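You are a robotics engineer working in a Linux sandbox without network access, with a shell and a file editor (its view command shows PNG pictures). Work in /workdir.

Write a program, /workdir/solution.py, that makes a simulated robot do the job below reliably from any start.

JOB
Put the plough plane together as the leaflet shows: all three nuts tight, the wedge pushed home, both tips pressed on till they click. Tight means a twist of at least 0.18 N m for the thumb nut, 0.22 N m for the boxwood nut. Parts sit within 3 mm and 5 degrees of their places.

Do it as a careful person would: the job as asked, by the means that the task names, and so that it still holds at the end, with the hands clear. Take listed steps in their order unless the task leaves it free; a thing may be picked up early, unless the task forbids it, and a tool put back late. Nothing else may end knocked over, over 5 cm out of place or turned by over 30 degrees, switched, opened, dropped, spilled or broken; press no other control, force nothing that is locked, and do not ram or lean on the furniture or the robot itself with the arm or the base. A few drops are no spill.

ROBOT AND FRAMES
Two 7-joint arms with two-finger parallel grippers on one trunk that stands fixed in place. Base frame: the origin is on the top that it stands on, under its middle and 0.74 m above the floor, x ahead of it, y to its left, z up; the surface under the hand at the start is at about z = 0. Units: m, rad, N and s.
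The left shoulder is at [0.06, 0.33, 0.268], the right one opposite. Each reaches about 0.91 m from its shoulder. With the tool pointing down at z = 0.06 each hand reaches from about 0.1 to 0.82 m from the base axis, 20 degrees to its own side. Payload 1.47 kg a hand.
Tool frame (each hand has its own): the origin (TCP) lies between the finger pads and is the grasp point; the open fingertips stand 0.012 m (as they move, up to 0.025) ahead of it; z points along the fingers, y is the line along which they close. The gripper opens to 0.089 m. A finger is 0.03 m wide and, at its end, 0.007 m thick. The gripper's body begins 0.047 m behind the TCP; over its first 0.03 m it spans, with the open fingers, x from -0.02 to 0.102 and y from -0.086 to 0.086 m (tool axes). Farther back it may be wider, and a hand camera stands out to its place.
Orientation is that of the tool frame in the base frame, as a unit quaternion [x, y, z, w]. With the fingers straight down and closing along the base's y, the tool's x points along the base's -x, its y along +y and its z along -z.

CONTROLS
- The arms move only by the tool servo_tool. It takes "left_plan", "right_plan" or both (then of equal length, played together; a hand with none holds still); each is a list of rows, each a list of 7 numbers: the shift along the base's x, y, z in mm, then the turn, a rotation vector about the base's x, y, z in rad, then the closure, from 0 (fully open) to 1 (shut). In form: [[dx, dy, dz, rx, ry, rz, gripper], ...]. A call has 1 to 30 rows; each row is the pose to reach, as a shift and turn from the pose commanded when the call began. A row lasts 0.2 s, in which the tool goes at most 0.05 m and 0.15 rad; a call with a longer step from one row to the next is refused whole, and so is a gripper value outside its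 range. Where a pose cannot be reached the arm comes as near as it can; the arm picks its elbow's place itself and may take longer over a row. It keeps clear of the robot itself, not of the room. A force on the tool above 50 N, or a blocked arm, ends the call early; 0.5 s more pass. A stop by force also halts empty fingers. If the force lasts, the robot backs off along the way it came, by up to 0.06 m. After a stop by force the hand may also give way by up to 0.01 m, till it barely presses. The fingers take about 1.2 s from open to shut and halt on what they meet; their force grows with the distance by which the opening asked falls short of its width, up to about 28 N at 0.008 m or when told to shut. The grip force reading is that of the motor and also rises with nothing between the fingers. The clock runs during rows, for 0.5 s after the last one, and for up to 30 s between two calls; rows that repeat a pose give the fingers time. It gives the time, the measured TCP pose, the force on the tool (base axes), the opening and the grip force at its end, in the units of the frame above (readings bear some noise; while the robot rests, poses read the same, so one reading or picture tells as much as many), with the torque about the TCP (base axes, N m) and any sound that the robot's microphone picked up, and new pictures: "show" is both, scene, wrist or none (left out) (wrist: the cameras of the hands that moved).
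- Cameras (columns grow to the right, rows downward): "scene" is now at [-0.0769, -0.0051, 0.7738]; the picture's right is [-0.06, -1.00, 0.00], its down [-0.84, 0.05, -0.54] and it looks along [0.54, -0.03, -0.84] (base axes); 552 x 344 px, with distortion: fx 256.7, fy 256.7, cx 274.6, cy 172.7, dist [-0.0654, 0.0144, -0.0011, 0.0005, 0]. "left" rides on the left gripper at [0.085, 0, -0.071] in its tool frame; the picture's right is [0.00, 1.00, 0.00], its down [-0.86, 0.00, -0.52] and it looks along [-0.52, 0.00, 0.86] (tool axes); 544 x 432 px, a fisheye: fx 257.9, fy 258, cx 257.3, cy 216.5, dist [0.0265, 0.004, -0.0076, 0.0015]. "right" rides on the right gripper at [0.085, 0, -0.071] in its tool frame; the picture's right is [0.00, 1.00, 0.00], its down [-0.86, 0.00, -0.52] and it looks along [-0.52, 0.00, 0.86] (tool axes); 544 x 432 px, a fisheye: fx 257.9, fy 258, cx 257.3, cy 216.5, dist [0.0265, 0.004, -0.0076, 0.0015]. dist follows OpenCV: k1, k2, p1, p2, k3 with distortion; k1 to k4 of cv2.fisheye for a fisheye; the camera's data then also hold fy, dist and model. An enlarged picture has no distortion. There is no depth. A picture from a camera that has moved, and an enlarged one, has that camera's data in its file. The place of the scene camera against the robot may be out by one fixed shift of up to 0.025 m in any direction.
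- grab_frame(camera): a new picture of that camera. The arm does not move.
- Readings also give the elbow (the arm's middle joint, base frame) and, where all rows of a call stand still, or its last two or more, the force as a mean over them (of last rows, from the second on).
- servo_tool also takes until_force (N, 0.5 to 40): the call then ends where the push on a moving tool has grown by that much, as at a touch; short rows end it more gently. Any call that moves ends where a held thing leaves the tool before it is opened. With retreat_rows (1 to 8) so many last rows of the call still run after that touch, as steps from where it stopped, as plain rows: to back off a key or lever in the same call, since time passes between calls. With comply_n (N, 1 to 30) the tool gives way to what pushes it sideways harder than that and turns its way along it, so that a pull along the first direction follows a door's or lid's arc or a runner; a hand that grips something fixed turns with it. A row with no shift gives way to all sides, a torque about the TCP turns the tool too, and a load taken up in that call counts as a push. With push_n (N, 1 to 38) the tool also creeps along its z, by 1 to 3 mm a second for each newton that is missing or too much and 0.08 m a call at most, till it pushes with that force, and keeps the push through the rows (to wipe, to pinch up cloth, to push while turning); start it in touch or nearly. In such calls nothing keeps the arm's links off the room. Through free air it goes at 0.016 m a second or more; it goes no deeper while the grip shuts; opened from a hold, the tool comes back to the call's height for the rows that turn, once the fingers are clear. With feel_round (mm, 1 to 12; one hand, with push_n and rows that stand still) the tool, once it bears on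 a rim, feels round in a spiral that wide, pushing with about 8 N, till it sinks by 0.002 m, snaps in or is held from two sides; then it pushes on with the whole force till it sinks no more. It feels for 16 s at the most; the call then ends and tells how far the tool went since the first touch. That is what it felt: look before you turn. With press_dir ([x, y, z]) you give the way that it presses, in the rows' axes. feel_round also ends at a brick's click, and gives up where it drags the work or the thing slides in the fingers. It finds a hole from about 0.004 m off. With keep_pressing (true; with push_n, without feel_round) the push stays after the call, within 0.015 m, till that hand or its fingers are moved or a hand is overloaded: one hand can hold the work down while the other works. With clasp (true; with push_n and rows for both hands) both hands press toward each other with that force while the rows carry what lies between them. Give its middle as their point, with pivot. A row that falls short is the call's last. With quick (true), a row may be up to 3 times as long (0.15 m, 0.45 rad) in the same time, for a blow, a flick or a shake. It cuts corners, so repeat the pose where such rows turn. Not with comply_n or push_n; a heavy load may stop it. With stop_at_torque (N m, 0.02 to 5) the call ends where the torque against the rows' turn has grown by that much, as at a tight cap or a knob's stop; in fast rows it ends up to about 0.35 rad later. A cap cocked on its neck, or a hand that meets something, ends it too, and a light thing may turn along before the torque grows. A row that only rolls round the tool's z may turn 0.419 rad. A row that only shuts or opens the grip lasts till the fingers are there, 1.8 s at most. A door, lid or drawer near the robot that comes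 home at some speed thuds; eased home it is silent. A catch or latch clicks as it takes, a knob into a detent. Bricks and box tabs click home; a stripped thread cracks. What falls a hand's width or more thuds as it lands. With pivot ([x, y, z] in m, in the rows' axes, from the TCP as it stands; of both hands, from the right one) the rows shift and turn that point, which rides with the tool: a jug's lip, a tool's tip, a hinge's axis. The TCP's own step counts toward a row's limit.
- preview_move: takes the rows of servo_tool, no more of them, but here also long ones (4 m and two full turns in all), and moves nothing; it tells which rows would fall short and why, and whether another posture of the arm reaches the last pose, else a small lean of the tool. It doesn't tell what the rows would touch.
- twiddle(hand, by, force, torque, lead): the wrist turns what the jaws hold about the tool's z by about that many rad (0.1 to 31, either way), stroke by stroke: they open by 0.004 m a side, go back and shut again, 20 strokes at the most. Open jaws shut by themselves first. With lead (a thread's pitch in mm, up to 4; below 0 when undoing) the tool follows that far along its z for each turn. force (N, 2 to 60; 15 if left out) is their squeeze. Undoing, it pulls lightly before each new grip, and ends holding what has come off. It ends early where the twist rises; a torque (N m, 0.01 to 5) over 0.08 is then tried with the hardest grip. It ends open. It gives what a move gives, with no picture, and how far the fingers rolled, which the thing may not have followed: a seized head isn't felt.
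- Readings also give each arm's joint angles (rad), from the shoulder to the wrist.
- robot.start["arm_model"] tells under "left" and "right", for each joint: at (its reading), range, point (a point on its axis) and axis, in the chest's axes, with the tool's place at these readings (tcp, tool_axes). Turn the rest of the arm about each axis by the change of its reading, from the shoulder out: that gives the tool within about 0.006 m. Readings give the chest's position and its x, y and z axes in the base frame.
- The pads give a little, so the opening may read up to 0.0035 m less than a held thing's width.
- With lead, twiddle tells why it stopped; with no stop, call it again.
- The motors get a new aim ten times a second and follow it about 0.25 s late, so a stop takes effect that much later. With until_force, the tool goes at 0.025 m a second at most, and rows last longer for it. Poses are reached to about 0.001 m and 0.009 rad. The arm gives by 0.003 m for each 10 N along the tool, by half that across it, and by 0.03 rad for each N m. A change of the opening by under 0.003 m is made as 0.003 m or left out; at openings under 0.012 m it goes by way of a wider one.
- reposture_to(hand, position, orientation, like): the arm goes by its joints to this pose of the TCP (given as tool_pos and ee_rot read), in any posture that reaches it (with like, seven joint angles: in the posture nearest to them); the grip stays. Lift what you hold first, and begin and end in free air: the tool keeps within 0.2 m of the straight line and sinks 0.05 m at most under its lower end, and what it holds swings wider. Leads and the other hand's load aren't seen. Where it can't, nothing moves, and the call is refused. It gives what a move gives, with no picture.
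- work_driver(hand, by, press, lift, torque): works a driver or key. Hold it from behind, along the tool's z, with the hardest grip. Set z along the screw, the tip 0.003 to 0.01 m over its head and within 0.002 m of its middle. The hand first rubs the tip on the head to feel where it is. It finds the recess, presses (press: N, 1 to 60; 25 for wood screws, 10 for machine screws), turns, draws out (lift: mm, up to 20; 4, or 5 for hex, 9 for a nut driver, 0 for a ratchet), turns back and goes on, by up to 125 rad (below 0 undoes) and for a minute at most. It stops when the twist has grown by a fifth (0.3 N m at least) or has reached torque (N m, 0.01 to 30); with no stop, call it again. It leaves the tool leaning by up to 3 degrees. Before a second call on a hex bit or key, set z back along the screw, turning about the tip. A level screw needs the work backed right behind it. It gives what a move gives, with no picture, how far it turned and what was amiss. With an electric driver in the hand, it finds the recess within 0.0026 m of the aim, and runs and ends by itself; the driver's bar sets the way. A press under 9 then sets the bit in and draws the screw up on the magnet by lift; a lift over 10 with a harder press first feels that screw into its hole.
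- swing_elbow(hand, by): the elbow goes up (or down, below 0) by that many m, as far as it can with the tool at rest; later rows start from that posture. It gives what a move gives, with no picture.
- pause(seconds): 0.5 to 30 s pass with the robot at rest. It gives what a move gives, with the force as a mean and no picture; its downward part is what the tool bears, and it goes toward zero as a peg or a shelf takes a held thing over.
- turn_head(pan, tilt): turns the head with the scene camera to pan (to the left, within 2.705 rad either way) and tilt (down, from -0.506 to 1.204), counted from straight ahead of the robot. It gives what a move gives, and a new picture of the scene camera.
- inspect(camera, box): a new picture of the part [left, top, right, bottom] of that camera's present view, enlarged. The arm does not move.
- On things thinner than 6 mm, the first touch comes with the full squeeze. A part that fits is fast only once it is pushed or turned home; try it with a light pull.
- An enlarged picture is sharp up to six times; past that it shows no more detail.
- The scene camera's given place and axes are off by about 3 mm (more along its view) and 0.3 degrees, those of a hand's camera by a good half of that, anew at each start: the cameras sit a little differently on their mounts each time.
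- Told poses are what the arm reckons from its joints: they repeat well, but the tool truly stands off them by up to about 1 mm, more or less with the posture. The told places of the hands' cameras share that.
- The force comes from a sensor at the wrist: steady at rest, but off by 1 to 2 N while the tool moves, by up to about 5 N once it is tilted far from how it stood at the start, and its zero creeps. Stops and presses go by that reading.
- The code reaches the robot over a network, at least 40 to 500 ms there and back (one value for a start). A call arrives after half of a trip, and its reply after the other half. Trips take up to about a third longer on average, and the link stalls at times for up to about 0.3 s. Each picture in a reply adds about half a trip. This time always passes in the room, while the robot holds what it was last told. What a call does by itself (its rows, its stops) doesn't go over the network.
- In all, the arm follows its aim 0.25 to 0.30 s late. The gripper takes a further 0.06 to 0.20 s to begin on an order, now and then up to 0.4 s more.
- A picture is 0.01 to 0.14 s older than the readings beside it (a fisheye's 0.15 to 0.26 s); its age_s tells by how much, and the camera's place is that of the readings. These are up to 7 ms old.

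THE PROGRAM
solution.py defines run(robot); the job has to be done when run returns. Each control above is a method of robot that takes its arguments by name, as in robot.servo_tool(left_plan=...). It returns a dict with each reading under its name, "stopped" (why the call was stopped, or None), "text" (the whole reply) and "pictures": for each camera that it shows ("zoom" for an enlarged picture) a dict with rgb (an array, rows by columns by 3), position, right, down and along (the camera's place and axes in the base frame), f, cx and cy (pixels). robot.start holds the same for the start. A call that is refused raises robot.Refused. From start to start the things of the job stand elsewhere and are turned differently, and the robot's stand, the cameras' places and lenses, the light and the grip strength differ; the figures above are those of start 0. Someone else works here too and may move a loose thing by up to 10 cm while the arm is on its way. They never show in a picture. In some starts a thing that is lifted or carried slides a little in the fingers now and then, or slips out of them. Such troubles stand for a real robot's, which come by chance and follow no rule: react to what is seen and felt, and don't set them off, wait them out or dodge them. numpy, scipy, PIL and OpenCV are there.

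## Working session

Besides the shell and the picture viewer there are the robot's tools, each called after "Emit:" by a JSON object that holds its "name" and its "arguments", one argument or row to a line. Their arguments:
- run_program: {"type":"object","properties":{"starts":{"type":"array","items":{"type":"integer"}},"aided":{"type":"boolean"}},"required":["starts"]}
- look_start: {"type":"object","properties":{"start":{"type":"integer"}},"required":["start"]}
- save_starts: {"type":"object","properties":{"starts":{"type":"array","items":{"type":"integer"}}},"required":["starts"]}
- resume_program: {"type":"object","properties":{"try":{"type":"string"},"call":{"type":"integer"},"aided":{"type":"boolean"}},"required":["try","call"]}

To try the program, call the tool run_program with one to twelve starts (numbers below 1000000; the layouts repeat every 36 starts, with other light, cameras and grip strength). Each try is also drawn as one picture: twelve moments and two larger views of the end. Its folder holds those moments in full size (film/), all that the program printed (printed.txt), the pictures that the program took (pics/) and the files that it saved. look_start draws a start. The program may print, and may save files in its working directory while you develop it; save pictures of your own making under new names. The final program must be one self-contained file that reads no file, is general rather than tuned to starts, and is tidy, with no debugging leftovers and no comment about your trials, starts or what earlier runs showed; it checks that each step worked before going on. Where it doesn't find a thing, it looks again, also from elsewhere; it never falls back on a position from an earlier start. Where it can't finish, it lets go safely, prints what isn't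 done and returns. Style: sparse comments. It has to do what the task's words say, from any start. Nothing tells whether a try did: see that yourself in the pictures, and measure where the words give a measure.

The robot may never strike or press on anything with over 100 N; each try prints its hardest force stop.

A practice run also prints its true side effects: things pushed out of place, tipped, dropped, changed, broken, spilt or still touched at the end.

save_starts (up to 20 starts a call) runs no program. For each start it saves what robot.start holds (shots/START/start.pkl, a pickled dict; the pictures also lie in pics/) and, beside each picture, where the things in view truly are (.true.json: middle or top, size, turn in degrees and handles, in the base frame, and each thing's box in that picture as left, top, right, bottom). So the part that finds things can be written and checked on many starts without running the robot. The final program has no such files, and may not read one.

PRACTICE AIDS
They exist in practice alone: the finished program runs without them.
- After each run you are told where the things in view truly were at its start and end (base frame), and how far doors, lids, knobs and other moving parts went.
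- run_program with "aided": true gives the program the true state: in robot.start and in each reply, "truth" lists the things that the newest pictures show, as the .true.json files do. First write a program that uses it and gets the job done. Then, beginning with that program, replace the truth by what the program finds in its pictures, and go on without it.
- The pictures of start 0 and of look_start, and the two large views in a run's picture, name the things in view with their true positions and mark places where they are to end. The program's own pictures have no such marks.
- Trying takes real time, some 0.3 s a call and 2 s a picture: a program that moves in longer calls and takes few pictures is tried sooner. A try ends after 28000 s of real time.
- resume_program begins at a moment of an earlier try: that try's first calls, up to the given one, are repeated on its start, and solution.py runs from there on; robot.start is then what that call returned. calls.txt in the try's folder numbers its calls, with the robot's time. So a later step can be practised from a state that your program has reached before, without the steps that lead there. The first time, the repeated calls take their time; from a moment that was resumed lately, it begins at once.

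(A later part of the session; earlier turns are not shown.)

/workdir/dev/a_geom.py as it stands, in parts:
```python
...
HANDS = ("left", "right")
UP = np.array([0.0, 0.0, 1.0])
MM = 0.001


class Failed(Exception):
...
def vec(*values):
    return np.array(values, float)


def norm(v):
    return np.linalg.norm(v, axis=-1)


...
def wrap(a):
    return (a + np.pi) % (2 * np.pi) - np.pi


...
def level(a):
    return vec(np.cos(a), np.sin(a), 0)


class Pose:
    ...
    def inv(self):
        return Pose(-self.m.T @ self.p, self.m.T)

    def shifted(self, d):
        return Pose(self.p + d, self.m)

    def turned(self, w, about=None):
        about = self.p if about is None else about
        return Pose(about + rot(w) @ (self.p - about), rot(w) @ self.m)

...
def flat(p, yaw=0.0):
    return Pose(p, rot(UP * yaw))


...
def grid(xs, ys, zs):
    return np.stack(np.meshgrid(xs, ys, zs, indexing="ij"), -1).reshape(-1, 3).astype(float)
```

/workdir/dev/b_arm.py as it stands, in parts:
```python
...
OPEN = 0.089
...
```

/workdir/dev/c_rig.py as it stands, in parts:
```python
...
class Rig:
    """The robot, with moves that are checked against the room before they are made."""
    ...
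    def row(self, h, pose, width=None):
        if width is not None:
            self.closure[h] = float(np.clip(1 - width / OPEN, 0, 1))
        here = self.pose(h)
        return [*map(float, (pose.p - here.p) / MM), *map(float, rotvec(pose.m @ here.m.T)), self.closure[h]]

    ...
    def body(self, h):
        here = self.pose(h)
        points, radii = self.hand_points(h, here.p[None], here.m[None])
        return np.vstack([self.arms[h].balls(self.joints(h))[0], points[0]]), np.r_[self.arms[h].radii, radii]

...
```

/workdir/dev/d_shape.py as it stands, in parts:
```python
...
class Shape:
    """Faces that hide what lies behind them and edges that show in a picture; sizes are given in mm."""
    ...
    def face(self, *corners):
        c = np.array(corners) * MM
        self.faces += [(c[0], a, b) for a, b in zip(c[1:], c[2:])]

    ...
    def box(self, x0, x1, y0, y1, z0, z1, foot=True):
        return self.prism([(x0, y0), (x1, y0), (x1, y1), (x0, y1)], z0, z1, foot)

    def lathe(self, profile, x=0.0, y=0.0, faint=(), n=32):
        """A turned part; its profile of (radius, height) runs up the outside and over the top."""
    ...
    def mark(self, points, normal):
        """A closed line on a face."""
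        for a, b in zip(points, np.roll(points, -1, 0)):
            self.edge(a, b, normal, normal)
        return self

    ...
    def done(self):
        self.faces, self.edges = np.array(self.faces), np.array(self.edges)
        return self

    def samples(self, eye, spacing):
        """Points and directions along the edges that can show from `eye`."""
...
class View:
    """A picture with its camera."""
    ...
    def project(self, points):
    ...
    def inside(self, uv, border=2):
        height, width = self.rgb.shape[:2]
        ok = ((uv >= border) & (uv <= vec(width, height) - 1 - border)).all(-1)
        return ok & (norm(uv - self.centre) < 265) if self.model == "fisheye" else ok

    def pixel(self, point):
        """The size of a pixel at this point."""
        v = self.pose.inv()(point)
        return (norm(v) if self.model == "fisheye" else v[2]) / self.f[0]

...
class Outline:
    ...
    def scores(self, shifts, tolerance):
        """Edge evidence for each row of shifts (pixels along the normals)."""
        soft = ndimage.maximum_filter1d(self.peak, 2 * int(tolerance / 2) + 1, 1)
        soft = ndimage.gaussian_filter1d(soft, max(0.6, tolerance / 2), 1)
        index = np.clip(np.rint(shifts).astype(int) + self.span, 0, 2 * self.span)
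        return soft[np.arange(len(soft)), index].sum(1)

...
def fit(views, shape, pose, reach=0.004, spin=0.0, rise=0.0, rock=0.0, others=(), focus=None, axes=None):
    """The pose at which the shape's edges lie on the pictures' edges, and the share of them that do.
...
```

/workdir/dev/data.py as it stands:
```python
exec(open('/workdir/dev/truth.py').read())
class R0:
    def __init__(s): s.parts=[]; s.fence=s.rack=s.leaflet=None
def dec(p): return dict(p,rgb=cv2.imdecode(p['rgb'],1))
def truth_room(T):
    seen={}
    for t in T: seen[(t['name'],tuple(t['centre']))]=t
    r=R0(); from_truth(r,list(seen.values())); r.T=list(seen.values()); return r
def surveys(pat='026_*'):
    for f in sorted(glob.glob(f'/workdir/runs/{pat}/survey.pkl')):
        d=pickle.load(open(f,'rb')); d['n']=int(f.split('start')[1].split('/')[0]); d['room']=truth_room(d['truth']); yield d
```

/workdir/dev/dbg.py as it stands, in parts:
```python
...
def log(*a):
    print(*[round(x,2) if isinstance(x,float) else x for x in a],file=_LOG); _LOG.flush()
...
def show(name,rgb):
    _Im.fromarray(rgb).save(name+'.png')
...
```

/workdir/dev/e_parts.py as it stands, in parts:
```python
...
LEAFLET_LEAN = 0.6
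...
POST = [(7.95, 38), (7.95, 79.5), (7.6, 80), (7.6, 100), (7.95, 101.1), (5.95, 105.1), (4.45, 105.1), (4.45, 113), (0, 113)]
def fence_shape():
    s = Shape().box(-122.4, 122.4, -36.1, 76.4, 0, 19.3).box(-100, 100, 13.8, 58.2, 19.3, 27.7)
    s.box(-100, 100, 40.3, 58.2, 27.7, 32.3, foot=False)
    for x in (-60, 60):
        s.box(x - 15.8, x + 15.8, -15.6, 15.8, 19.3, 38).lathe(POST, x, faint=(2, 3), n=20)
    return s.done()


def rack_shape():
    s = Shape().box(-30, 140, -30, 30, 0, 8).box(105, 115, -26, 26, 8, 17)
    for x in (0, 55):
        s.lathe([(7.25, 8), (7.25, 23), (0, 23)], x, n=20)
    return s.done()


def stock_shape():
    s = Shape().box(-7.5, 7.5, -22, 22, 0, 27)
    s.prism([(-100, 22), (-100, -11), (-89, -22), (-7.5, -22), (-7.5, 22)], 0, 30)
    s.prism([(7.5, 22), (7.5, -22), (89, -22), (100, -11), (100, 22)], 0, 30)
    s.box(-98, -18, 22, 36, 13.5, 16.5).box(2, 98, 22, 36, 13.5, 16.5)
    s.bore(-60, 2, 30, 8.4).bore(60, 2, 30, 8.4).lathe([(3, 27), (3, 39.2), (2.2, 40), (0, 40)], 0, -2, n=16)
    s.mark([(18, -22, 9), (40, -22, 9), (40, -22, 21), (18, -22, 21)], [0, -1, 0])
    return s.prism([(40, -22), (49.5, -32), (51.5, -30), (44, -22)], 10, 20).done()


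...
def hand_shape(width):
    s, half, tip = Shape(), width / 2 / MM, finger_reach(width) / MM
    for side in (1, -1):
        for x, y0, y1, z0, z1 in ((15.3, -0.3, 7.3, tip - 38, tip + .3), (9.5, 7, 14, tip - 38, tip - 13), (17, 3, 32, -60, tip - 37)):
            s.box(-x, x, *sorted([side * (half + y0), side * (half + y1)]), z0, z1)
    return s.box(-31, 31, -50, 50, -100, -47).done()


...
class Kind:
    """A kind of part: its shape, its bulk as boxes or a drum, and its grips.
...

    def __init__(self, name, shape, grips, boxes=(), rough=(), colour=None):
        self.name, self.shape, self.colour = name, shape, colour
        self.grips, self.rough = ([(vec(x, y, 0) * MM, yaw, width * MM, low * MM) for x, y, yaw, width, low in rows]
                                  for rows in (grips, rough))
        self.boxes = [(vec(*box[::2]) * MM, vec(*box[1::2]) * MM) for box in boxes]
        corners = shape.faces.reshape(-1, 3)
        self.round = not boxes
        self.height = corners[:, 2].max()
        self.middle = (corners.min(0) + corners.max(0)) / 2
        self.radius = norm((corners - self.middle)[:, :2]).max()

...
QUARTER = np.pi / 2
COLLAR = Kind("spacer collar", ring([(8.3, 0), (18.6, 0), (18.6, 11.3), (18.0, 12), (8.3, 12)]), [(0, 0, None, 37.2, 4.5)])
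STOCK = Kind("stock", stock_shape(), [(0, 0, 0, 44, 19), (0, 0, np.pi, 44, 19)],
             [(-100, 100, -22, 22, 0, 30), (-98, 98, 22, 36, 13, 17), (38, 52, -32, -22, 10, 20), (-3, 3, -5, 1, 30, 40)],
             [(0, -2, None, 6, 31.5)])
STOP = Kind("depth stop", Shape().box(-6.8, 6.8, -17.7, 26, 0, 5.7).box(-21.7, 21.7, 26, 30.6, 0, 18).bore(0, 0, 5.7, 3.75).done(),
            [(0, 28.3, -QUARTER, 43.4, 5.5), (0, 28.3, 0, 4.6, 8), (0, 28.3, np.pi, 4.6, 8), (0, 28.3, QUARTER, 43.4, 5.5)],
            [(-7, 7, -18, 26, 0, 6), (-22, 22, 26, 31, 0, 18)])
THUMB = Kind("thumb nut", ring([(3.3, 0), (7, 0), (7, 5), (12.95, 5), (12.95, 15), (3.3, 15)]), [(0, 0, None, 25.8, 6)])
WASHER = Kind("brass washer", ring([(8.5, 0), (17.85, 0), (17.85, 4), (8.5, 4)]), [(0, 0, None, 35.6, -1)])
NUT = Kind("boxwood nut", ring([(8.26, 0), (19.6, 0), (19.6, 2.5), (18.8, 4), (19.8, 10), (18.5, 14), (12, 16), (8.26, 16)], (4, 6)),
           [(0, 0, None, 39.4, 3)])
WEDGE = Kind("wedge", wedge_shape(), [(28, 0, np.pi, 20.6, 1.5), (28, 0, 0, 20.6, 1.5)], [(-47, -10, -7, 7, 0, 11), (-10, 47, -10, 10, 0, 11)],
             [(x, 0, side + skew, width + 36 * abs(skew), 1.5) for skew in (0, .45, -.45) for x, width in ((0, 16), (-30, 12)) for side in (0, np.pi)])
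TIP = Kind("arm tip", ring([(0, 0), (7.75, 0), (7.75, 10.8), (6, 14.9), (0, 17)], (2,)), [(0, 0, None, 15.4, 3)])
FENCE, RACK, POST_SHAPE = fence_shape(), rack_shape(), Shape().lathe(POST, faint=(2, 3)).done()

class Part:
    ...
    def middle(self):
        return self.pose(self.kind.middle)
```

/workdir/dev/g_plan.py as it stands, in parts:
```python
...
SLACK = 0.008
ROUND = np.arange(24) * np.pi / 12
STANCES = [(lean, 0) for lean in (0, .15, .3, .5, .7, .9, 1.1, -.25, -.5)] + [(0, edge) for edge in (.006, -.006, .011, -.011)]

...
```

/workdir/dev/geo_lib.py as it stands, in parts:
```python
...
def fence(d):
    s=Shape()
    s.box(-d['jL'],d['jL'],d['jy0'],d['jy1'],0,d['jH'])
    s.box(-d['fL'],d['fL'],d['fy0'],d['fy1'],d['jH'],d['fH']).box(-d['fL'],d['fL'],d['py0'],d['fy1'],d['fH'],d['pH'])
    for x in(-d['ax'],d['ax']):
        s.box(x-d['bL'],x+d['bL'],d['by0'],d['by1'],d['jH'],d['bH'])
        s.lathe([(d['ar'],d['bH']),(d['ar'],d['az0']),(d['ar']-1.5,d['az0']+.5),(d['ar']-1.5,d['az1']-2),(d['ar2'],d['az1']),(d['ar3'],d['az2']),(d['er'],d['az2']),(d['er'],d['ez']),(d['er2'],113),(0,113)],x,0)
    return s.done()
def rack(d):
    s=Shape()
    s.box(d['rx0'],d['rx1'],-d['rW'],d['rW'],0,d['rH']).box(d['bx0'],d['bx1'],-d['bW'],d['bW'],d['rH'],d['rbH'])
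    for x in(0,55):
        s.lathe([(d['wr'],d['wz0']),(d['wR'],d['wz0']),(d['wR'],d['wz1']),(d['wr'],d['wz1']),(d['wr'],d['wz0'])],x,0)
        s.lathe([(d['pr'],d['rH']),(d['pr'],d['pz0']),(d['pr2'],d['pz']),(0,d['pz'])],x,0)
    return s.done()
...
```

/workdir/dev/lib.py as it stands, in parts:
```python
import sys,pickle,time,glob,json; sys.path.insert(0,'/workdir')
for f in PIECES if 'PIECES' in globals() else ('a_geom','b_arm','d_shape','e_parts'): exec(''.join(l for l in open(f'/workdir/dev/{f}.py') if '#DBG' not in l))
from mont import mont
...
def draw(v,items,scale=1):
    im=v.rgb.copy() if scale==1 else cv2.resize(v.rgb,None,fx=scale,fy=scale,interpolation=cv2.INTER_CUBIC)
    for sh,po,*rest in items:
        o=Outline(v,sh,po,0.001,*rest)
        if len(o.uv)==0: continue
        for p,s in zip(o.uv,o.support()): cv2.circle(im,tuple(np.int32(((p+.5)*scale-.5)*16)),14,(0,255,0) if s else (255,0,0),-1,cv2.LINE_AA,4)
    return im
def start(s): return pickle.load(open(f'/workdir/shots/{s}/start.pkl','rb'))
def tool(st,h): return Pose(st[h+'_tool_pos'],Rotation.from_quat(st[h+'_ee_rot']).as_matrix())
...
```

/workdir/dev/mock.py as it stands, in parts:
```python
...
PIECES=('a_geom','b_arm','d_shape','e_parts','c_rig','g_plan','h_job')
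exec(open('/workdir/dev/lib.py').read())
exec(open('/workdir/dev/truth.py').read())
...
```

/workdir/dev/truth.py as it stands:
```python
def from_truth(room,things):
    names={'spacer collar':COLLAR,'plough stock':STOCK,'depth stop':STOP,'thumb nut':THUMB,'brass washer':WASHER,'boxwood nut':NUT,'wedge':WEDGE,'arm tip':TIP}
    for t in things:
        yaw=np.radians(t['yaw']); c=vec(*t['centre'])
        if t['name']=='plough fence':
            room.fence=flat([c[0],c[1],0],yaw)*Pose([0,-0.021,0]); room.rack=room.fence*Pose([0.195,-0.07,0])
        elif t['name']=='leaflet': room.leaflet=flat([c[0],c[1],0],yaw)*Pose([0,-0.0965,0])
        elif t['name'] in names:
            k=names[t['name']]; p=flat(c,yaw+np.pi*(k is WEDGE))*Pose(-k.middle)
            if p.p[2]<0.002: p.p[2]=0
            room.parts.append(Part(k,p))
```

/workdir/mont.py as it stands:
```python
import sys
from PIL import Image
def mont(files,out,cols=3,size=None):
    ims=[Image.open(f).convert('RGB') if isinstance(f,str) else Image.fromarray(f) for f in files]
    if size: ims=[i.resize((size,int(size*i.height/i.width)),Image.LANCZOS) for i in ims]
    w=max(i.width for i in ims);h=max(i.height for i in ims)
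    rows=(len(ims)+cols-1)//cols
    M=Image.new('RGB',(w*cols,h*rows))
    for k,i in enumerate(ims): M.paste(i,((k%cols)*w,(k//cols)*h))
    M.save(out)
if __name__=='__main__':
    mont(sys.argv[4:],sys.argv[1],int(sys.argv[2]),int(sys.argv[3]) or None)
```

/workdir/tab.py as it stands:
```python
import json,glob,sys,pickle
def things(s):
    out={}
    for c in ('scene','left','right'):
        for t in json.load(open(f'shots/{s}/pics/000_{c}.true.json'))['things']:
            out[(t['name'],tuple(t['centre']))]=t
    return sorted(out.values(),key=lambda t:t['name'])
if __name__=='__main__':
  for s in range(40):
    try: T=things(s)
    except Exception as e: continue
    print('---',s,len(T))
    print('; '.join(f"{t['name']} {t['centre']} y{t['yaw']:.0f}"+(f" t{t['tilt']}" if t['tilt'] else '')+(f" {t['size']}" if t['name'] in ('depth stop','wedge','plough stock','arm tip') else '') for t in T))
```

```bash
cd /workdir && python3 - <<'E'
import re
p='dev/e_parts.py'; s=open(p).read()
s=s.replace('''def stock_shape():''','''def leaflet_shape():
    s, top = Shape(), 265
    corners = [(-210, 0, 0), (210, 0, 0), (210, top * np.tan(LEAFLET_LEAN), top), (-210, top * np.tan(LEAFLET_LEAN), top)]
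    s.face(*corners)
    return s.mark(corners, [0, -np.cos(LEAFLET_LEAN), np.sin(LEAFLET_LEAN)]).done()


def stock_shape():''')
s=s.replace('''    def __init__(self, name, shape, grips, boxes=(), rough=(), colour=None):''','''    def __init__(self, name, colour, shape, grips, boxes=(), rough=()):''')
for a,b in (('spacer collar','red'),('stock','red'),('depth stop','yellow'),('thumb nut','yellow'),('brass washer','yellow'),('boxwood nut','yellow'),('wedge','dark'),('arm tip','white')):
    s=s.replace(f'Kind("{a}", ',f'Kind("{a}", "{b}", ')
s=s.replace('''FENCE, RACK, POST_SHAPE = fence_shape(), rack_shape(), Shape().lathe(POST, faint=(2, 3)).done()''','''FENCE, RACK, LEAFLET = fence_shape(), rack_shape(), leaflet_shape()
POST_SHAPE = Shape().lathe(POST, faint=(2, 3)).done()
MAST = Shape().lathe([(52, 0), (52, 50), (0, 50)], n=12).box(-50, 76, -24, 24, 50, 102).done()''')
open(p,'w').write(s)
E
cat > dev/f_find.py <<'E'


# ---------------------------------------------------------------- finding things

class Chart:
    """What the pictures from one place show, laid out on the table's plane."""

    def __init__(self, views, middle, half, cell, things=(), balls=()):
        self.views, self.eye, self.cell = views, views[0].pose.p, cell
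        n = int(np.ceil(half / cell / 2))
        self.size = 4 * n
        self.corner = middle[:2] - 2 * n * cell
        axis = (4 * np.arange(n) + 1.5) * cell
        ground = grid(self.corner[0] + axis, self.corner[1] + axis, [0]).reshape(n, n, 3)
        image, best = np.zeros((self.size, self.size, 3), np.float32), np.zeros((self.size, self.size), np.float32)
        for view in views:
            uv = view.project(ground)
            frame = vec(*view.rgb.shape[1::-1])
            inner = np.minimum(uv, frame - 1 - uv).min(-1) * view.inside(uv)
            blur = 0.4 * cell / view.pixel(middle)
            rgb = cv2.GaussianBlur(view.rgb, (0, 0), blur) if blur > 0.5 else view.rgb
            uv, inner = (cv2.resize(x.astype(np.float32), best.shape) for x in (uv, inner))
            inner[cv2.erode(inner, np.ones((7, 7))) <= 0] = 0
            image[inner > best] = np.log(cv2.remap(rgb, uv, None, cv2.INTER_LINEAR)[inner > best] + 8.0)
            best = np.maximum(best, inner)
        self.open = (best > 0) & ~self.cover([*things, *views[0].blockers], balls)
        self.edges = self.directions(image) * (cv2.erode(best, np.ones((7, 7))) > 0)
        r, g, b = np.moveaxis(image - self.background(image), -1, 0)
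        light = (r + g + b) / 3
        tints = {"red": r - g > 0.16, "yellow": (g - b > 0.13) & (r - g < 0.22),
                 "white": (light > 0.22) & (g - b < 0.16), "dark": (light < -0.28) & (r - g < 0.14)}
        self.tint = {name: mask & self.open for name, mask in tints.items()}

    def background(self, image):
        size = (max(8, int(self.size * self.cell / 0.006)),) * 2
        small, seen = (cv2.resize(x, size, interpolation=cv2.INTER_AREA) for x in (image, self.open.astype(np.float32)))
        seen = seen > 0.99
        ground = usual = np.median(small[seen], 0) if seen.any() else np.zeros(3)
        for limit in (0.5, 0.25, 0.15):
            d = small - ground
            weight = (seen & (np.abs(d.mean(2)) < limit) & (np.ptp(d, axis=2) < 0.2)).astype(np.float32)[..., None]
            total, share = (ndimage.gaussian_filter(x, (5, 5, 0)) for x in (small * weight, weight))
            ground = (total + 0.002 * usual) / (share + 0.002)
        return cv2.resize(ground.astype(np.float32), self.open.shape)

    @staticmethod
    def directions(image):
        """For eight directions, how clearly an edge runs that way near each cell."""
        gx, gy = (cv2.Sobel(cv2.GaussianBlur(image, (0, 0), 0.7), cv2.CV_32F, dy, 1 - dy) / 8 for dy in (0, 1))
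        xx, yy, xy = (gx * gx).sum(2), (gy * gy).sum(2), (gx * gy).sum(2)
        strength, normal = np.sqrt(xx + yy), 0.5 * np.arctan2(2 * xy, xx - yy)
        strength = np.maximum(strength - 0.02, 0) / (strength + 0.05)
        return np.array([cv2.GaussianBlur(cv2.dilate(strength * np.maximum(0, -np.cos(2 * (normal - a))) ** 2, np.ones((2, 2))), (0, 0), 0.8)
                         for a in np.arange(8, dtype=np.float32) * np.float32(np.pi / 8)])

    def cells(self, points):
        """Where the sight lines through these points meet the table."""
        stretch = self.eye[2] / np.maximum(self.eye[2] - points[..., 2:], 0.03 * self.eye[2])
        return (self.eye[:2] + (points[..., :2] - self.eye[:2]) * stretch - self.corner) / self.cell

    def cover(self, things, balls=()):
        mask = np.zeros((self.size, self.size), np.uint8)
        patches = [face for shape, pose in things for face in pose(shape.faces)]
        for ball in balls:
            across = Rotation.align_vectors([ball[:3] - self.eye], [UP])[0].apply([level(a) for a in ROUND[::2]])
            patches += [ball[:3] + 1.1 * ball[3] * across] * bool(norm(ball[:3] - self.eye) > 2 * ball[3])
        for patch in patches:
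            if patch[:, 2].min() < self.eye[2]:
                cv2.fillConvexPoly(mask, np.rint(self.cells(patch)[:, ::-1]).astype(np.int32), 1)
        return mask > 0

    def spots(self, mask, grow):
        near = cv2.dilate(mask.astype(np.uint8), np.ones((2 * int(grow / self.cell) + 1,) * 2))
        found = np.argwhere(near[::2, ::2]) * 2 * self.cell + self.corner
        return np.c_[found, np.zeros(len(found))]

    def scan(self, shape, rests, spots, count, apart):
        """The most promising poses of a shape that lies in one of these ways at one of these spots."""
        if not len(spots):
            return []
        best, which = np.zeros(len(spots)), np.zeros(len(spots), int)
        groups = np.unique(np.floor(spots[:, :2] / (0.3 * self.eye[2])) @ [1000, 1], return_inverse=True)[1]
        for group in range(groups.max() + 1):
            chosen = np.flatnonzero(groups == group)
            centre = spots[chosen].mean(0)
            offsets = ((spots[chosen] - centre)[:, :2] / self.cell).astype(np.float32)
            for i, rest in enumerate(rests):
                pose = rest.shifted(centre)
                points, along = shape.samples(pose.inv()(self.eye), 4 * self.cell)
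                every = len(points) // 100 + 1
                points, along = pose(points[::every]), along[::every] @ pose.m.T
                at = self.cells(points)
                way = self.cells(points + 1e-4 * along) - at
                layer = np.rint(np.arctan2(way[:, 1], way[:, 0]) * 8 / np.pi).astype(int) % 8
                stretch = (self.eye[2] / (self.eye[2] - points[:, 2:])).astype(np.float32)
                at = np.clip((at + 0.5).astype(np.float32) + offsets[:, None] * stretch, 0, self.size - 1).astype(np.int32)
                seen = self.open[at[..., 0], at[..., 1]]
                score = (self.edges[layer, at[..., 0], at[..., 1]] * seen).sum(1) / np.maximum(seen.sum(1), 0.7 * len(points))
                better = chosen[score > best[chosen]]
                which[better], best[better] = i, score[score > best[chosen]]
        out = []
        while len(out) < count and best.max() > 0.12:
            i = np.argmax(best)
            out.append(rests[which[i]].shifted(spots[i]))
            self.scores = getattr(self, 'scores', []) + [best[i]]  #DBG
            best[norm(spots - spots[i]) < apart] = 0
        return out

    def facing(self, point, radius):
        """The pictures that are needed to take in this place."""
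        room = [np.minimum(uv, vec(*v.rgb.shape[1::-1]) - uv).min() * v.pixel(point) for v in self.views for uv in [v.project(point)]]
        order = np.argsort(room)[::-1]
        return [self.views[i] for i in (order[:1] if max(room) > radius else order[:3]) if room[i] > -radius]


def turns(count, middle=(0, 0, 0)):
    return [flat([0, 0, 0], a) * Pose(-np.array(middle) * [1, 1, 0]) for a in np.arange(count) * 2 * np.pi / count]


def fixture(chart, shape, rests, spots, things=(), rise=0.0):
    """The best pose of a large fixed thing, and its support."""
    size = norm(np.ptp(shape.faces.reshape(-1, 3), axis=0)) / 2
    fits = [fit(chart.facing(pose.p, size), shape, pose, 3 * chart.cell, 3 * chart.cell / size, rise, others=things)
            for pose in chart.scan(shape, rests, spots, 3, 0.02)]
    return max(fits, key=lambda pair: pair[1], default=(None, 0.0))


def propped(kind):
    """The ways in which a part may lie with one side, or all of it, on something else."""
    corners, out = kind.shape.faces.reshape(-1, 3), []
    for rest in turns(24, kind.middle):
        out += [rest.shifted(UP * z) for z in (0.008, 0.016)]
        for tilted in (rest.turned(level(a) * tilt, np.zeros(3)) for a in ROUND[::3] for tilt in (0.25, 0.48)):
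            out.append(tilted.shifted(-UP * tilted(corners)[:, 2].min()))
    return out


def candidates(chart, kind, things, count, loose=False, near=None):
    """Poses at which a part of this kind may lie, with their support."""
    spots = chart.spots(cv2.erode(chart.tint[kind.colour].astype(np.uint8), np.ones((2, 2))), 0.012)
    if near is not None:
        spots = spots[norm((spots - near[0])[:, :2]) < near[1]]
    rests = propped(kind) if loose else turns(1 if kind.round else int(2.5 * kind.radius / chart.cell), kind.middle)
    out = []
    for pose in chart.scan(kind.shape, rests, spots, count, 0.004 if loose else 0.012):
        views = chart.facing(pose(kind.middle), kind.radius)
        pose, support = fit(views, kind.shape, pose, 3 * chart.cell, 0 if kind.round else 3 * chart.cell / kind.radius,
                            0.004 * loose, 0.15 * loose, things)
        out.append((support - 0.05 * loose, kind, pose))
    return out


def detect(views, middle, half, wanted, things, balls=()):
    """The parts, at most so many of each kind, that these pictures show."""
    charts, pool, found = {}, [], []
    for kind, count in wanted.items():
        cell = 0.0025 if kind is STOCK else 0.0012
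        if cell not in charts:
            charts[cell] = Chart(views, middle, half, cell, things, balls)
        pool += [(*c, charts[cell]) for c in candidates(charts[cell], kind, things, 2 * count + 3)]
    for late in (False, True):
        if late and STOP in wanted and not any(p.kind is STOP for p in found):
            pool += [(*c, charts[0.0012]) for c in candidates(charts[0.0012], STOP, things, 4, True)]
        for support, kind, pose, chart in sorted(pool, key=lambda c: -c[0] - 3 * c[1].radius):
            if support < (0.45 if late else 0.62) or sum(p.kind is kind for p in found) >= wanted[kind]:
                continue
            patch = chart.cover([(kind.shape, pose)])
            share = chart.tint[kind.colour][patch].sum() / max((patch & chart.open).sum(), 0.5 * patch.sum(), 1)
            note('cand', kind.name, pose.p, round(support, 2), round(share, 2))  #DBG
            if share > 0.35:
                found.append(Part(kind, pose))
                found[-1].support = support  #DBG
                for other in charts.values():
                    taken = cv2.dilate(other.cover([(kind.shape, pose)]).astype(np.uint8), np.ones((3, 3))) > 0
                    other.tint = {name: mask & ~taken for name, mask in other.tint.items()}
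    return found
E
python3 - <<'E'
p='/workdir/dev/g_plan.py'; s=open(p).read(); s=s.replace("ROUND = np.arange(24) * np.pi / 12\n",""); open(p,'w').write(s)
p='/workdir/dev/a_geom.py'; s=open(p).read(); s=s.replace("MM = 0.001\n","MM = 0.001\nROUND = np.arange(24) * np.pi / 12\n"); open(p,'w').write(s)
p='/workdir/dev/lib.py'; s=open(p).read()
s=s.replace("exec(''.join(l for l in open(f'/workdir/dev/{f}.py') if '#DBG' not in l))","exec(compile(''.join(l if '#DBG' not in l or f=='f_find' else '\\n' for l in open(f'/workdir/dev/{f}.py')),f'/workdir/dev/{f}.py','exec'))")
s+="def note(*a): pass\n"; open(p,'w').write(s)
E
cat > /tmp/d1.py <<'E'
PIECES=('a_geom','b_arm','d_shape','e_parts','c_rig','f_find')
exec(open('/workdir/dev/lib.py').read()); exec(open('/workdir/dev/data.py').read())
from tab import things
for s in [int(x) for x in sys.argv[1:]]:
    st=start(s); r=truth_room(things(s)); t=time.time(); row=[]
    for cam in ('scene','left','right'):
        v=View(st['pictures'][cam]); mid=vec(.45,0,0)
        if cam in HANDS: v.blockers=[(hand_shape(OPEN),tool(st,cam))]
        ch=Chart([v],mid,0.55,0.004)
        po,sup=fixture(ch,FENCE,turns(80),ch.spots(ch.tint['red'],0.012))
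        row.append(f"{cam} {sup:.2f} sc{ch.scores[0]:.2f} e{norm(po.p-r.fence.p)/MM:.0f} a{np.degrees(wrap(po.yaw-r.fence.yaw)):.0f}" if po else 'none')
    print(s,row,round(time.time()-t,1),flush=True)
E
python3 /tmp/d1.py $(seq 0 9) 24
```

```text
0 ['scene 0.52 sc0.45 e5 a-0', 'left 0.39 sc0.34 e51 a-0', 'right 0.64 sc0.43 e3 a-0'] 3.1
1 ['scene 0.59 sc0.46 e15 a0', 'left 0.19 sc0.34 e107 a-23', 'right 0.68 sc0.45 e3 a-0'] 3.2
2 ['scene 0.58 sc0.39 e16 a-0', 'left 0.77 sc0.43 e2 a-0', 'right 0.28 sc0.40 e273 a-11'] 2.8
3 ['scene 0.48 sc0.42 e7 a-0', 'left 0.71 sc0.42 e3 a0', 'right 0.70 sc0.43 e2 a0'] 3.5
4 ['scene 0.51 sc0.41 e13 a-1', 'left 0.69 sc0.38 e3 a0', 'right 0.62 sc0.45 e8 a-0'] 3.9
5 ['scene 0.53 sc0.42 e15 a0', 'left 0.72 sc0.42 e4 a0', 'right 0.30 sc0.34 e293 a3'] 3.3
6 ['scene 0.48 sc0.42 e13 a-0', 'left 0.72 sc0.43 e1 a-0', 'right 0.71 sc0.50 e2 a0'] 2.3
7 ['scene 0.56 sc0.41 e12 a-0', 'left 0.63 sc0.35 e4 a-0', 'right 0.28 sc0.35 e33 a-180'] 2.6
8 ['scene 0.46 sc0.42 e15 a-0', 'left 0.42 sc0.36 e22 a-0', 'right 0.73 sc0.40 e3 a-0'] 4.3
9 ['scene 0.47 sc0.44 e6 a0', 'left 0.62 sc0.42 e3 a0', 'right 0.71 sc0.44 e1 a0'] 4.1
24 ['scene 0.53 sc0.39 e5 a0', 'left 0.68 sc0.46 e2 a-0', 'right 0.27 sc0.35 e259 a-0'] 4.3
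```

```bash
cd /workdir && cat > /tmp/d2.py <<'E'
PIECES=('a_geom','b_arm','d_shape','e_parts','c_rig','f_find')
exec(open('/workdir/dev/lib.py').read()); exec(open('/workdir/dev/data.py').read())
class Rb: pass
only=[int(x) for x in sys.argv[1:] if x[0]!='-']
if '-v' in sys.argv: note=print
for d in surveys():
    if only and d['n'] not in only: continue
    r=d['room']; tag,cam,st,pics=d['sets'][-1]; rb=Rb(); rb.start={**d['start'],**st}; rig=Rig(rb); t=time.time()
    V=[View(dec(p)) for p in pics]
    po,s=fit(V,FENCE,r.fence,0.03,0.02,rise=0.01)
    for v in V: v.pose=v.pose.shifted(r.fence.p-po.p)
    balls=np.vstack([np.c_[rig.body(h)] for h in HANDS]); F=r.fence
    things=[(FENCE,F),(MAST,Pose())]
    ch=Chart(V,F([0,.25,0]),0.75,0.004,things,balls)
    L,sl=fixture(ch,LEAFLET,[F*flat(-F.inv().m@F.p*0,a) for a in ()] or [flat([0,0,0],F.yaw+a) for a in np.arange(-.2,.21,.02)],F(grid(np.arange(-.16,.16,.008),np.arange(.18,.3,.008),[0])))
    things.append((LEAFLET,L))
    ch=Chart(V,F.p,0.45,0.0025,things,balls)
    K,sk=fixture(ch,RACK,turns(80,[.055,0,0]),ch.spots(ch.tint['red']|ch.tint['yellow'],0.008))
    t1=time.time()-t
    print(d['n'],'leaf',(L.p-r.leaflet.p)/MM,round(np.degrees(wrap(L.yaw-r.leaflet.yaw)),1),round(sl,2),'rack',(K.p-r.rack.p)/MM,round(np.degrees(wrap(K.yaw-r.rack.yaw)),1),round(sk,2))
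    things+=[(WASHER.shape,K*Pose([x,0,.017])) for x in (0,.055)]
    P=detect(V,F.p,0.55,{STOCK:1,COLLAR:2,NUT:2,THUMB:1,WEDGE:1,TIP:2,STOP:1},things,balls)
    row=[]
    for p in P:
        q=min((q for q in r.parts if q.kind is p.kind),key=lambda q:norm(q.middle-p.middle)); e=norm(q.middle-p.middle)/MM; a=0 if p.kind.round else np.degrees(wrap(p.pose.yaw-q.pose.yaw))
        row.append(f"{p.kind.name.split()[-1]} {p.support:.2f} e{e:.0f}"+(f" a{a:.0f}" if abs(a)>2 else '')+(f" t{np.degrees(p.pose.tilt):.0f}" if p.pose.tilt>.02 else '')+(' !!!' if e>8 or abs(a)>10 else ''))
    print('   ',len(P),'; '.join(row),f'{t1:.0f}s {time.time()-t:.0f}s',flush=True)
E
python3 /tmp/d2.py
```

```text
37 leaf [9.45 2.45 0.  ] -0.5 0.75 rack [ 1.18 -0.74  0.  ] -0.1 0.76
    10 stock 0.85 e0; collar 0.95 e1; wedge 0.86 e1; collar 0.94 e2; nut 0.89 e1; nut 0.87 e94 !!!; nut 0.88 e1; tip 0.78 e1; stop 0.79 e5 t21; tip 0.52 e719 !!! 1s 12s
38 leaf [ 3.47 -1.78  0.  ] 0.1 0.73 rack [ 0.27 -0.08 -0.  ] 0.3 0.76
    10 stock 0.72 e3; collar 0.94 e1; wedge 0.84 e1; collar 0.92 e1; stop 0.80 e7 a-7; nut 0.82 e1; nut 0.78 e1; tip 0.81 e0; tip 0.79 e159 !!!; nut 0.66 e2 1s 7s
44 leaf [ 5.87  2.63 -0.  ] 0.0 0.73 rack [1.23 0.02 0.  ] -0.1 0.76
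    10 stock 0.86 e1; wedge 0.86 e1; collar 0.92 e1; collar 0.91 e1; nut 0.89 e310 !!!; nut 0.85 e1; nut 0.78 e2; stop 0.74 e10 !!!; tip 0.69 e2; tip 0.54 e446 !!! 1s 7s
45 leaf [12.41 -2.42 -0.  ] -0.1 0.8 rack [ 0.13 -0.73  0.  ] 0.2 0.77
    10 stock 0.73 e2; nut 0.97 e3; tip 0.96 e57 !!!; wedge 0.83 e2; stop 0.86 e6; collar 0.90 e2; collar 0.89 e2; tip 0.86 e77 !!!; nut 0.82 e2; nut 0.74 e171 !!! 1s 7s
46 leaf [ 8.6  -2.87  0.  ] 0.5 0.77 rack [ 0.55 -0.13  0.  ] 0.2 0.77
    9 nut 1.00 e1; wedge 0.88 e2; collar 0.92 e0; tip 0.94 e265 !!!; tip 0.94 e252 !!!; nut 0.83 e2; collar 0.80 e0; nut 0.74 e132 !!!; stop 0.63 e9 a-9 !!! 1s 6s
49 leaf [16.14 -2.09 -0.  ] -0.4 0.72 rack [-0.49  0.72  0.  ] 0.2 0.77
    10 stock 0.77 e1; tip 1.00 e117 !!!; collar 0.93 e1; wedge 0.84 e1; collar 0.91 e1; nut 0.92 e1; nut 0.88 e1; stop 0.83 e1; tip 0.88 e143 !!!; nut 0.80 e71 !!! 1s 6s
53 leaf [9.87 2.93 0.  ] 0.2 0.74 rack [ 2.45 -0.38  0.  ] 0.4 0.73
    9 stock 0.79 e2; collar 0.95 e0; wedge 0.82 e2; stop 0.84 e28 !!!; nut 0.89 e2; collar 0.85 e1; nut 0.83 e197 !!!; nut 0.82 e0; tip 0.59 e722 !!! 1s 10s
57 leaf [ 8.87 -3.1   0.  ] 0.7 0.79 rack [-0.24  0.12  0.  ] 0.5 0.81
    10 stock 0.83 e2; nut 0.95 e2; wedge 0.86 e1; nut 0.94 e2; collar 0.89 e1; collar 0.88 e3; tip 0.90 e68 !!!; stop 0.83 e0; tip 0.77 e1; nut 0.69 e2 1s 7s
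60 leaf [4.94 0.23 0.  ] 0.2 0.84 rack [ 0.68 -0.7  -0.  ] -0.2 0.87
    10 stock 0.78 e1; nut 0.99 e1; stop 0.93 e1; tip 0.98 e113 !!!; collar 0.94 e1; wedge 0.85 e3; collar 0.93 e2; nut 0.93 e1; tip 0.87 e161 !!!; nut 0.78 e1 2s 8s
65 leaf [10.11 -3.4   0.  ] -0.3 0.72 rack [0.24 0.16 0.  ] 0.1 0.84
    10 stock 0.80 e1; stop 0.91 e18 a179 !!!; collar 0.94 e1; tip 0.96 e165 !!!; tip 0.94 e210 !!!; wedge 0.80 e1; nut 0.83 e1; nut 0.81 e1; nut 0.75 e1; collar 0.66 e0 1s 6s
71 leaf [14.66  4.42 -0.  ] -0.3 0.76 rack [ 0.39 -0.58  0.  ] 0.2 0.81
    10 stock 0.84 e1; collar 0.93 e1; collar 0.91 e1; nut 0.86 e225 !!!; wedge 0.78 e1; nut 0.83 e1; tip 0.85 e1; stop 0.72 e2 t29; tip 0.57 e550 !!!; nut 0.53 e1 1s 12s
72 leaf [11.03  2.88 -0.  ] -0.5 0.68 rack [ 1.86 -0.33  0.  ] -0.3 0.79
    10 stock 0.85 e1; collar 0.94 e1; collar 0.94 e2; nut 0.93 e3; wedge 0.81 e2; nut 0.88 e1; tip 0.88 e1; nut 0.84 e128 !!!; stop 0.75 e1; tip 0.72 e1 2s 11s
```

```bash
cd /workdir && cat >> /tmp/d2.py <<'E'
    for p in P:
        q=min((q for q in r.parts if q.kind is p.kind),key=lambda q:norm(q.middle-p.middle))
        if norm(q.middle-p.middle)>.008:
            v=ch.facing(p.middle,0.02)[0]; im=draw(v,[(p.kind.shape,p.pose,things)],3); u=np.int32(v.project(p.middle)*3)
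            im=cv2.copyMakeBorder(im,120,120,120,120,0)[u[1]:u[1]+240,u[0]:u[0]+240].copy(); cv2.putText(im,f"{d['n']} {p.kind.name}",(3,14),0,.5,(255,255,255)); IM=globals().setdefault('IM',[]); IM.append(im)
if 'IM' in globals(): mont(IM[:28],'/tmp/m.png',7)
E
python3 /tmp/d2.py 37 38 44 45 46 49 53 65 >/dev/null
```

```text
(no output)
```

View /tmp/m.png

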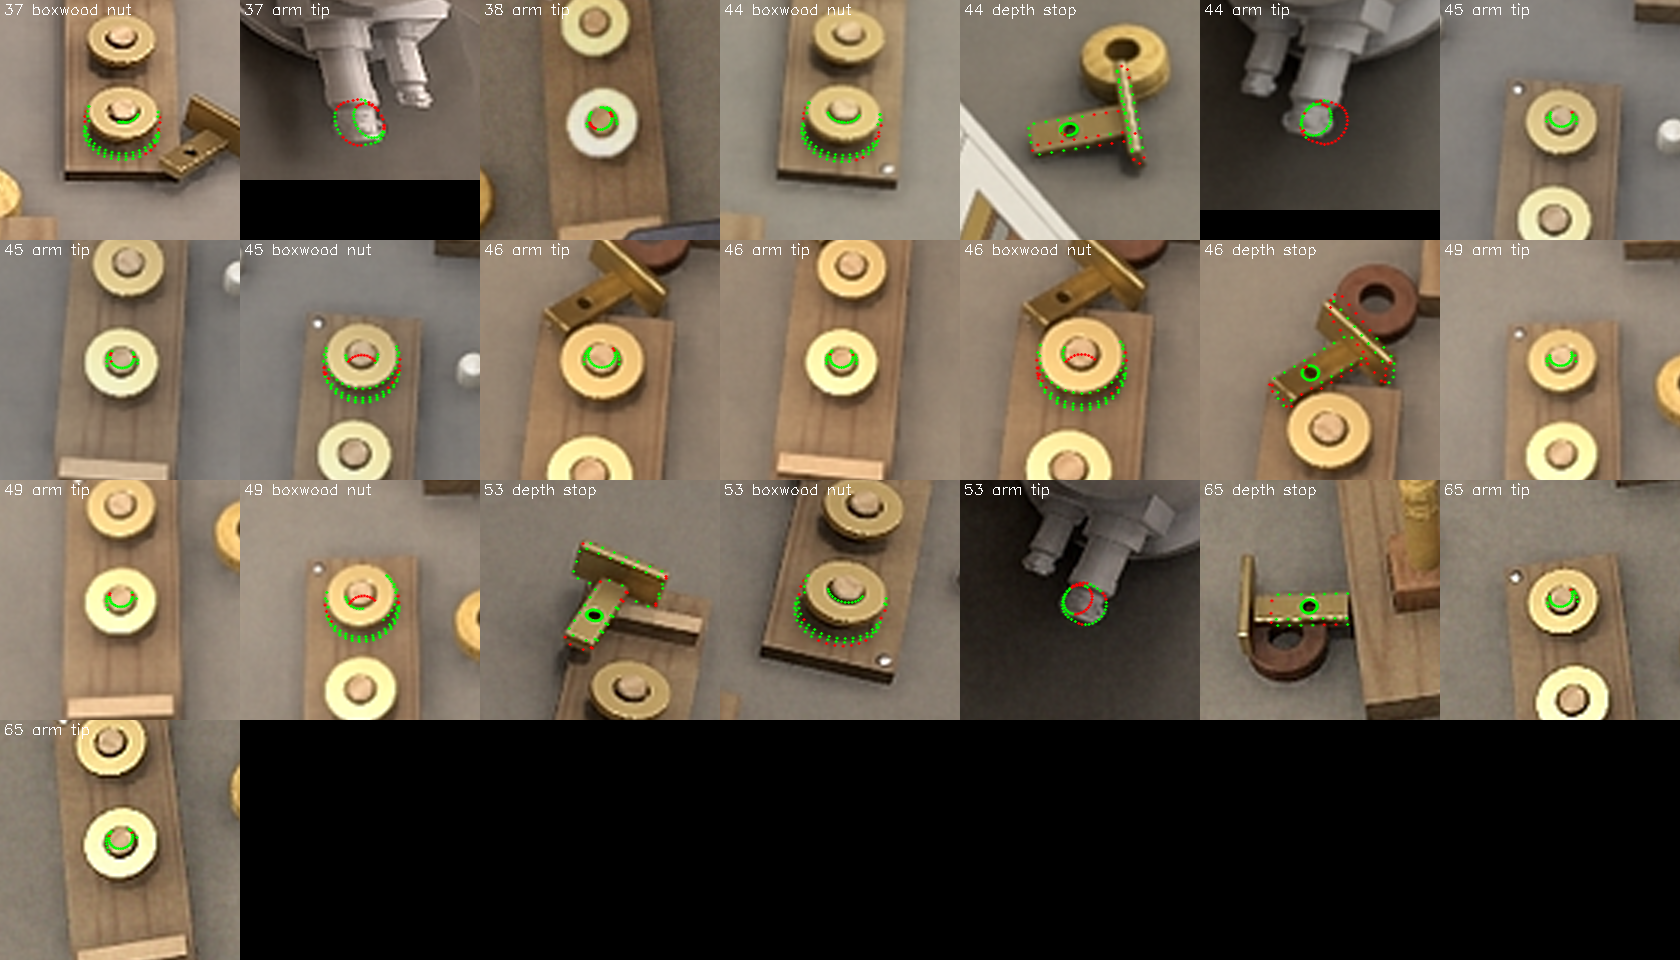

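```bash
cd /workdir && ls runs/006_start30 runs/009_start33 runs/011_start28 runs/010_start28 | tr '\n' ' ' | cut -c1-1800; ls runs/026_start46/film; python3 - <<'E'
from PIL import Image
print(Image.open('/workdir/runs/026_start46/film.png').size)
E
```

```text
runs/006_start30: calls.txt collar.pkl collar.png f_a.pkl f_a.png f_a2.pkl f_a2.png f_b.pkl f_b.png f_top.pkl f_top.png film film.png nut.pkl nut.png nut_top.pkl nut_top.png pics printed.txt s_a.pkl s_a.png s_a2.pkl s_a2.png s_b.pkl s_b.png s_c.pkl s_c.png s_c2.pkl s_c2.png s_top.pkl s_top.png solution.py tip.pkl tip.png w_a.pkl w_a.png w_top.pkl w_top.png  runs/009_start33: calls.txt d_a.pkl d_a.png d_b.pkl d_b.png film film.png g_a.pkl g_a.png log.txt m_a.pkl m_a.png m_b.pkl m_b.png pics printed.txt s_a.pkl s_a.png s_b.pkl s_b.png s_c.pkl s_c.png s_d.pkl s_d.png s_e.pkl s_e.png solution.py t_a.pkl t_a.png t_b.pkl t_b.png w_b.pkl w_b.png w_c.pkl w_c.png w_d.pkl w_d.png  runs/010_start28: film film.png log.txt pics printed.txt solution.py  runs/011_start28: arm_-160.pkl arm_-160.png arm_-90.pkl arm_-90.png arm_0.pkl arm_0.png arm_90.pkl arm_90.png calls.txt fence_-90.pkl fence_-90.png fence_0.pkl fence_0.png fence_90.pkl fence_90.png fi_a.pkl fi_a.png fi_b.pkl fi_b.png fi_c.pkl fi_c.png fi_d.pkl fi_d.png fi_e.pkl fi_e.png film film.png log.txt nut_-160.pkl nut_-160.png nut_-70.pkl nut_-70.png nut_60.pkl nut_60.png pics printed.txt solution.py thumb_-160.pkl thumb_-160.png thumb_-70.pkl thumb_-70.png thumb_60.pkl thumb_60.png tip_-160.pkl tip_-160.png tip_-70.pkl tip_-70.png tip_60.pkl tip_60.png wash_-160.pkl wash_-160.png wash_-70.pkl wash_-70.png wash_60.pkl wash_60.png wedge_-160.pkl wedge_-160.png wedge_-70.pkl wedge_-70.png wedge_60.pkl wedge_60.png 
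00_0s.png
01_0s.png
02_6s.png
03_6s.png
04_6s.png
05_14s.png
06_14s.png
07_15s.png
08_15s.png
09_15s.png
10_16s.png
11_16s.png
(1280, 1000)
```

View /workdir/runs/026_start46/film.png

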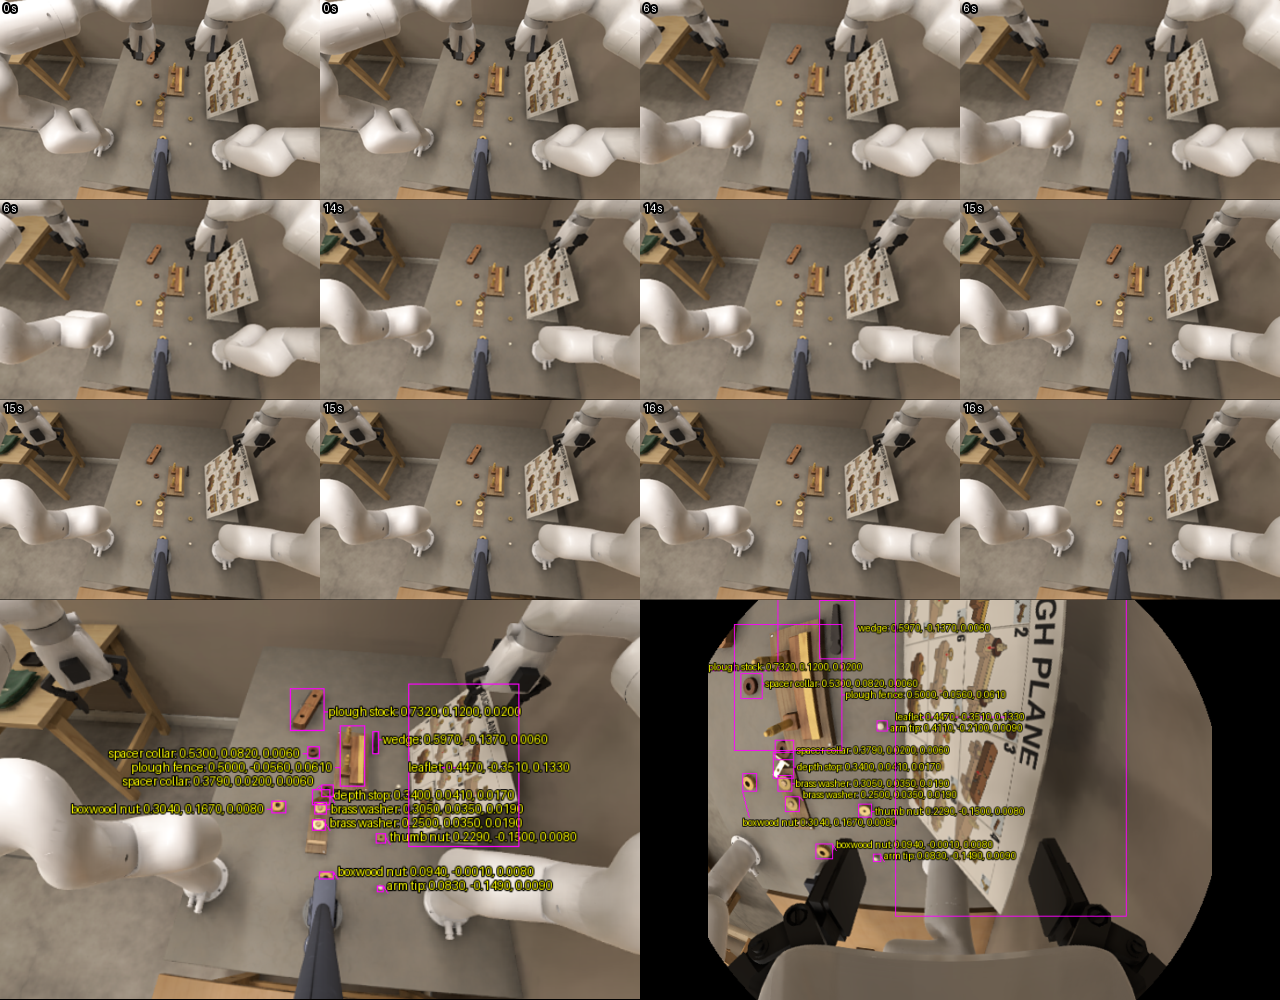

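```bash
cd /workdir && cat > /tmp/s4.py <<'E'
exec(open('/workdir/dev/lib.py').read())
ims=[]
for n in('m_a','m_b'):
    d=pickle.load(open(f'/workdir/runs/009_start33/{n}.pkl','rb')); print(type(d), d.keys() if isinstance(d,dict) else len(d))
    p=d if 'rgb' in d else d['pic'] if 'pic' in d else [x for x in d.values() if isinstance(x,dict) and 'rgb' in x][0]
    v=View(p); print(v.pose.p); ims.append(draw(v,[(MAST,Pose())],1.5))
mont(ims,'/tmp/m.png',2)
E
python3 /tmp/s4.py
```

```text
<class 'dict'> dict_keys(['position', 'right', 'down', 'along', 'f', 'cx', 'cy', 'age_s', 'rgb'])
[ 0.19 -0.23  0.27]
<class 'dict'> dict_keys(['position', 'right', 'down', 'along', 'f', 'cx', 'cy', 'age_s', 'rgb'])
[ 0.27 -0.    0.33]
```

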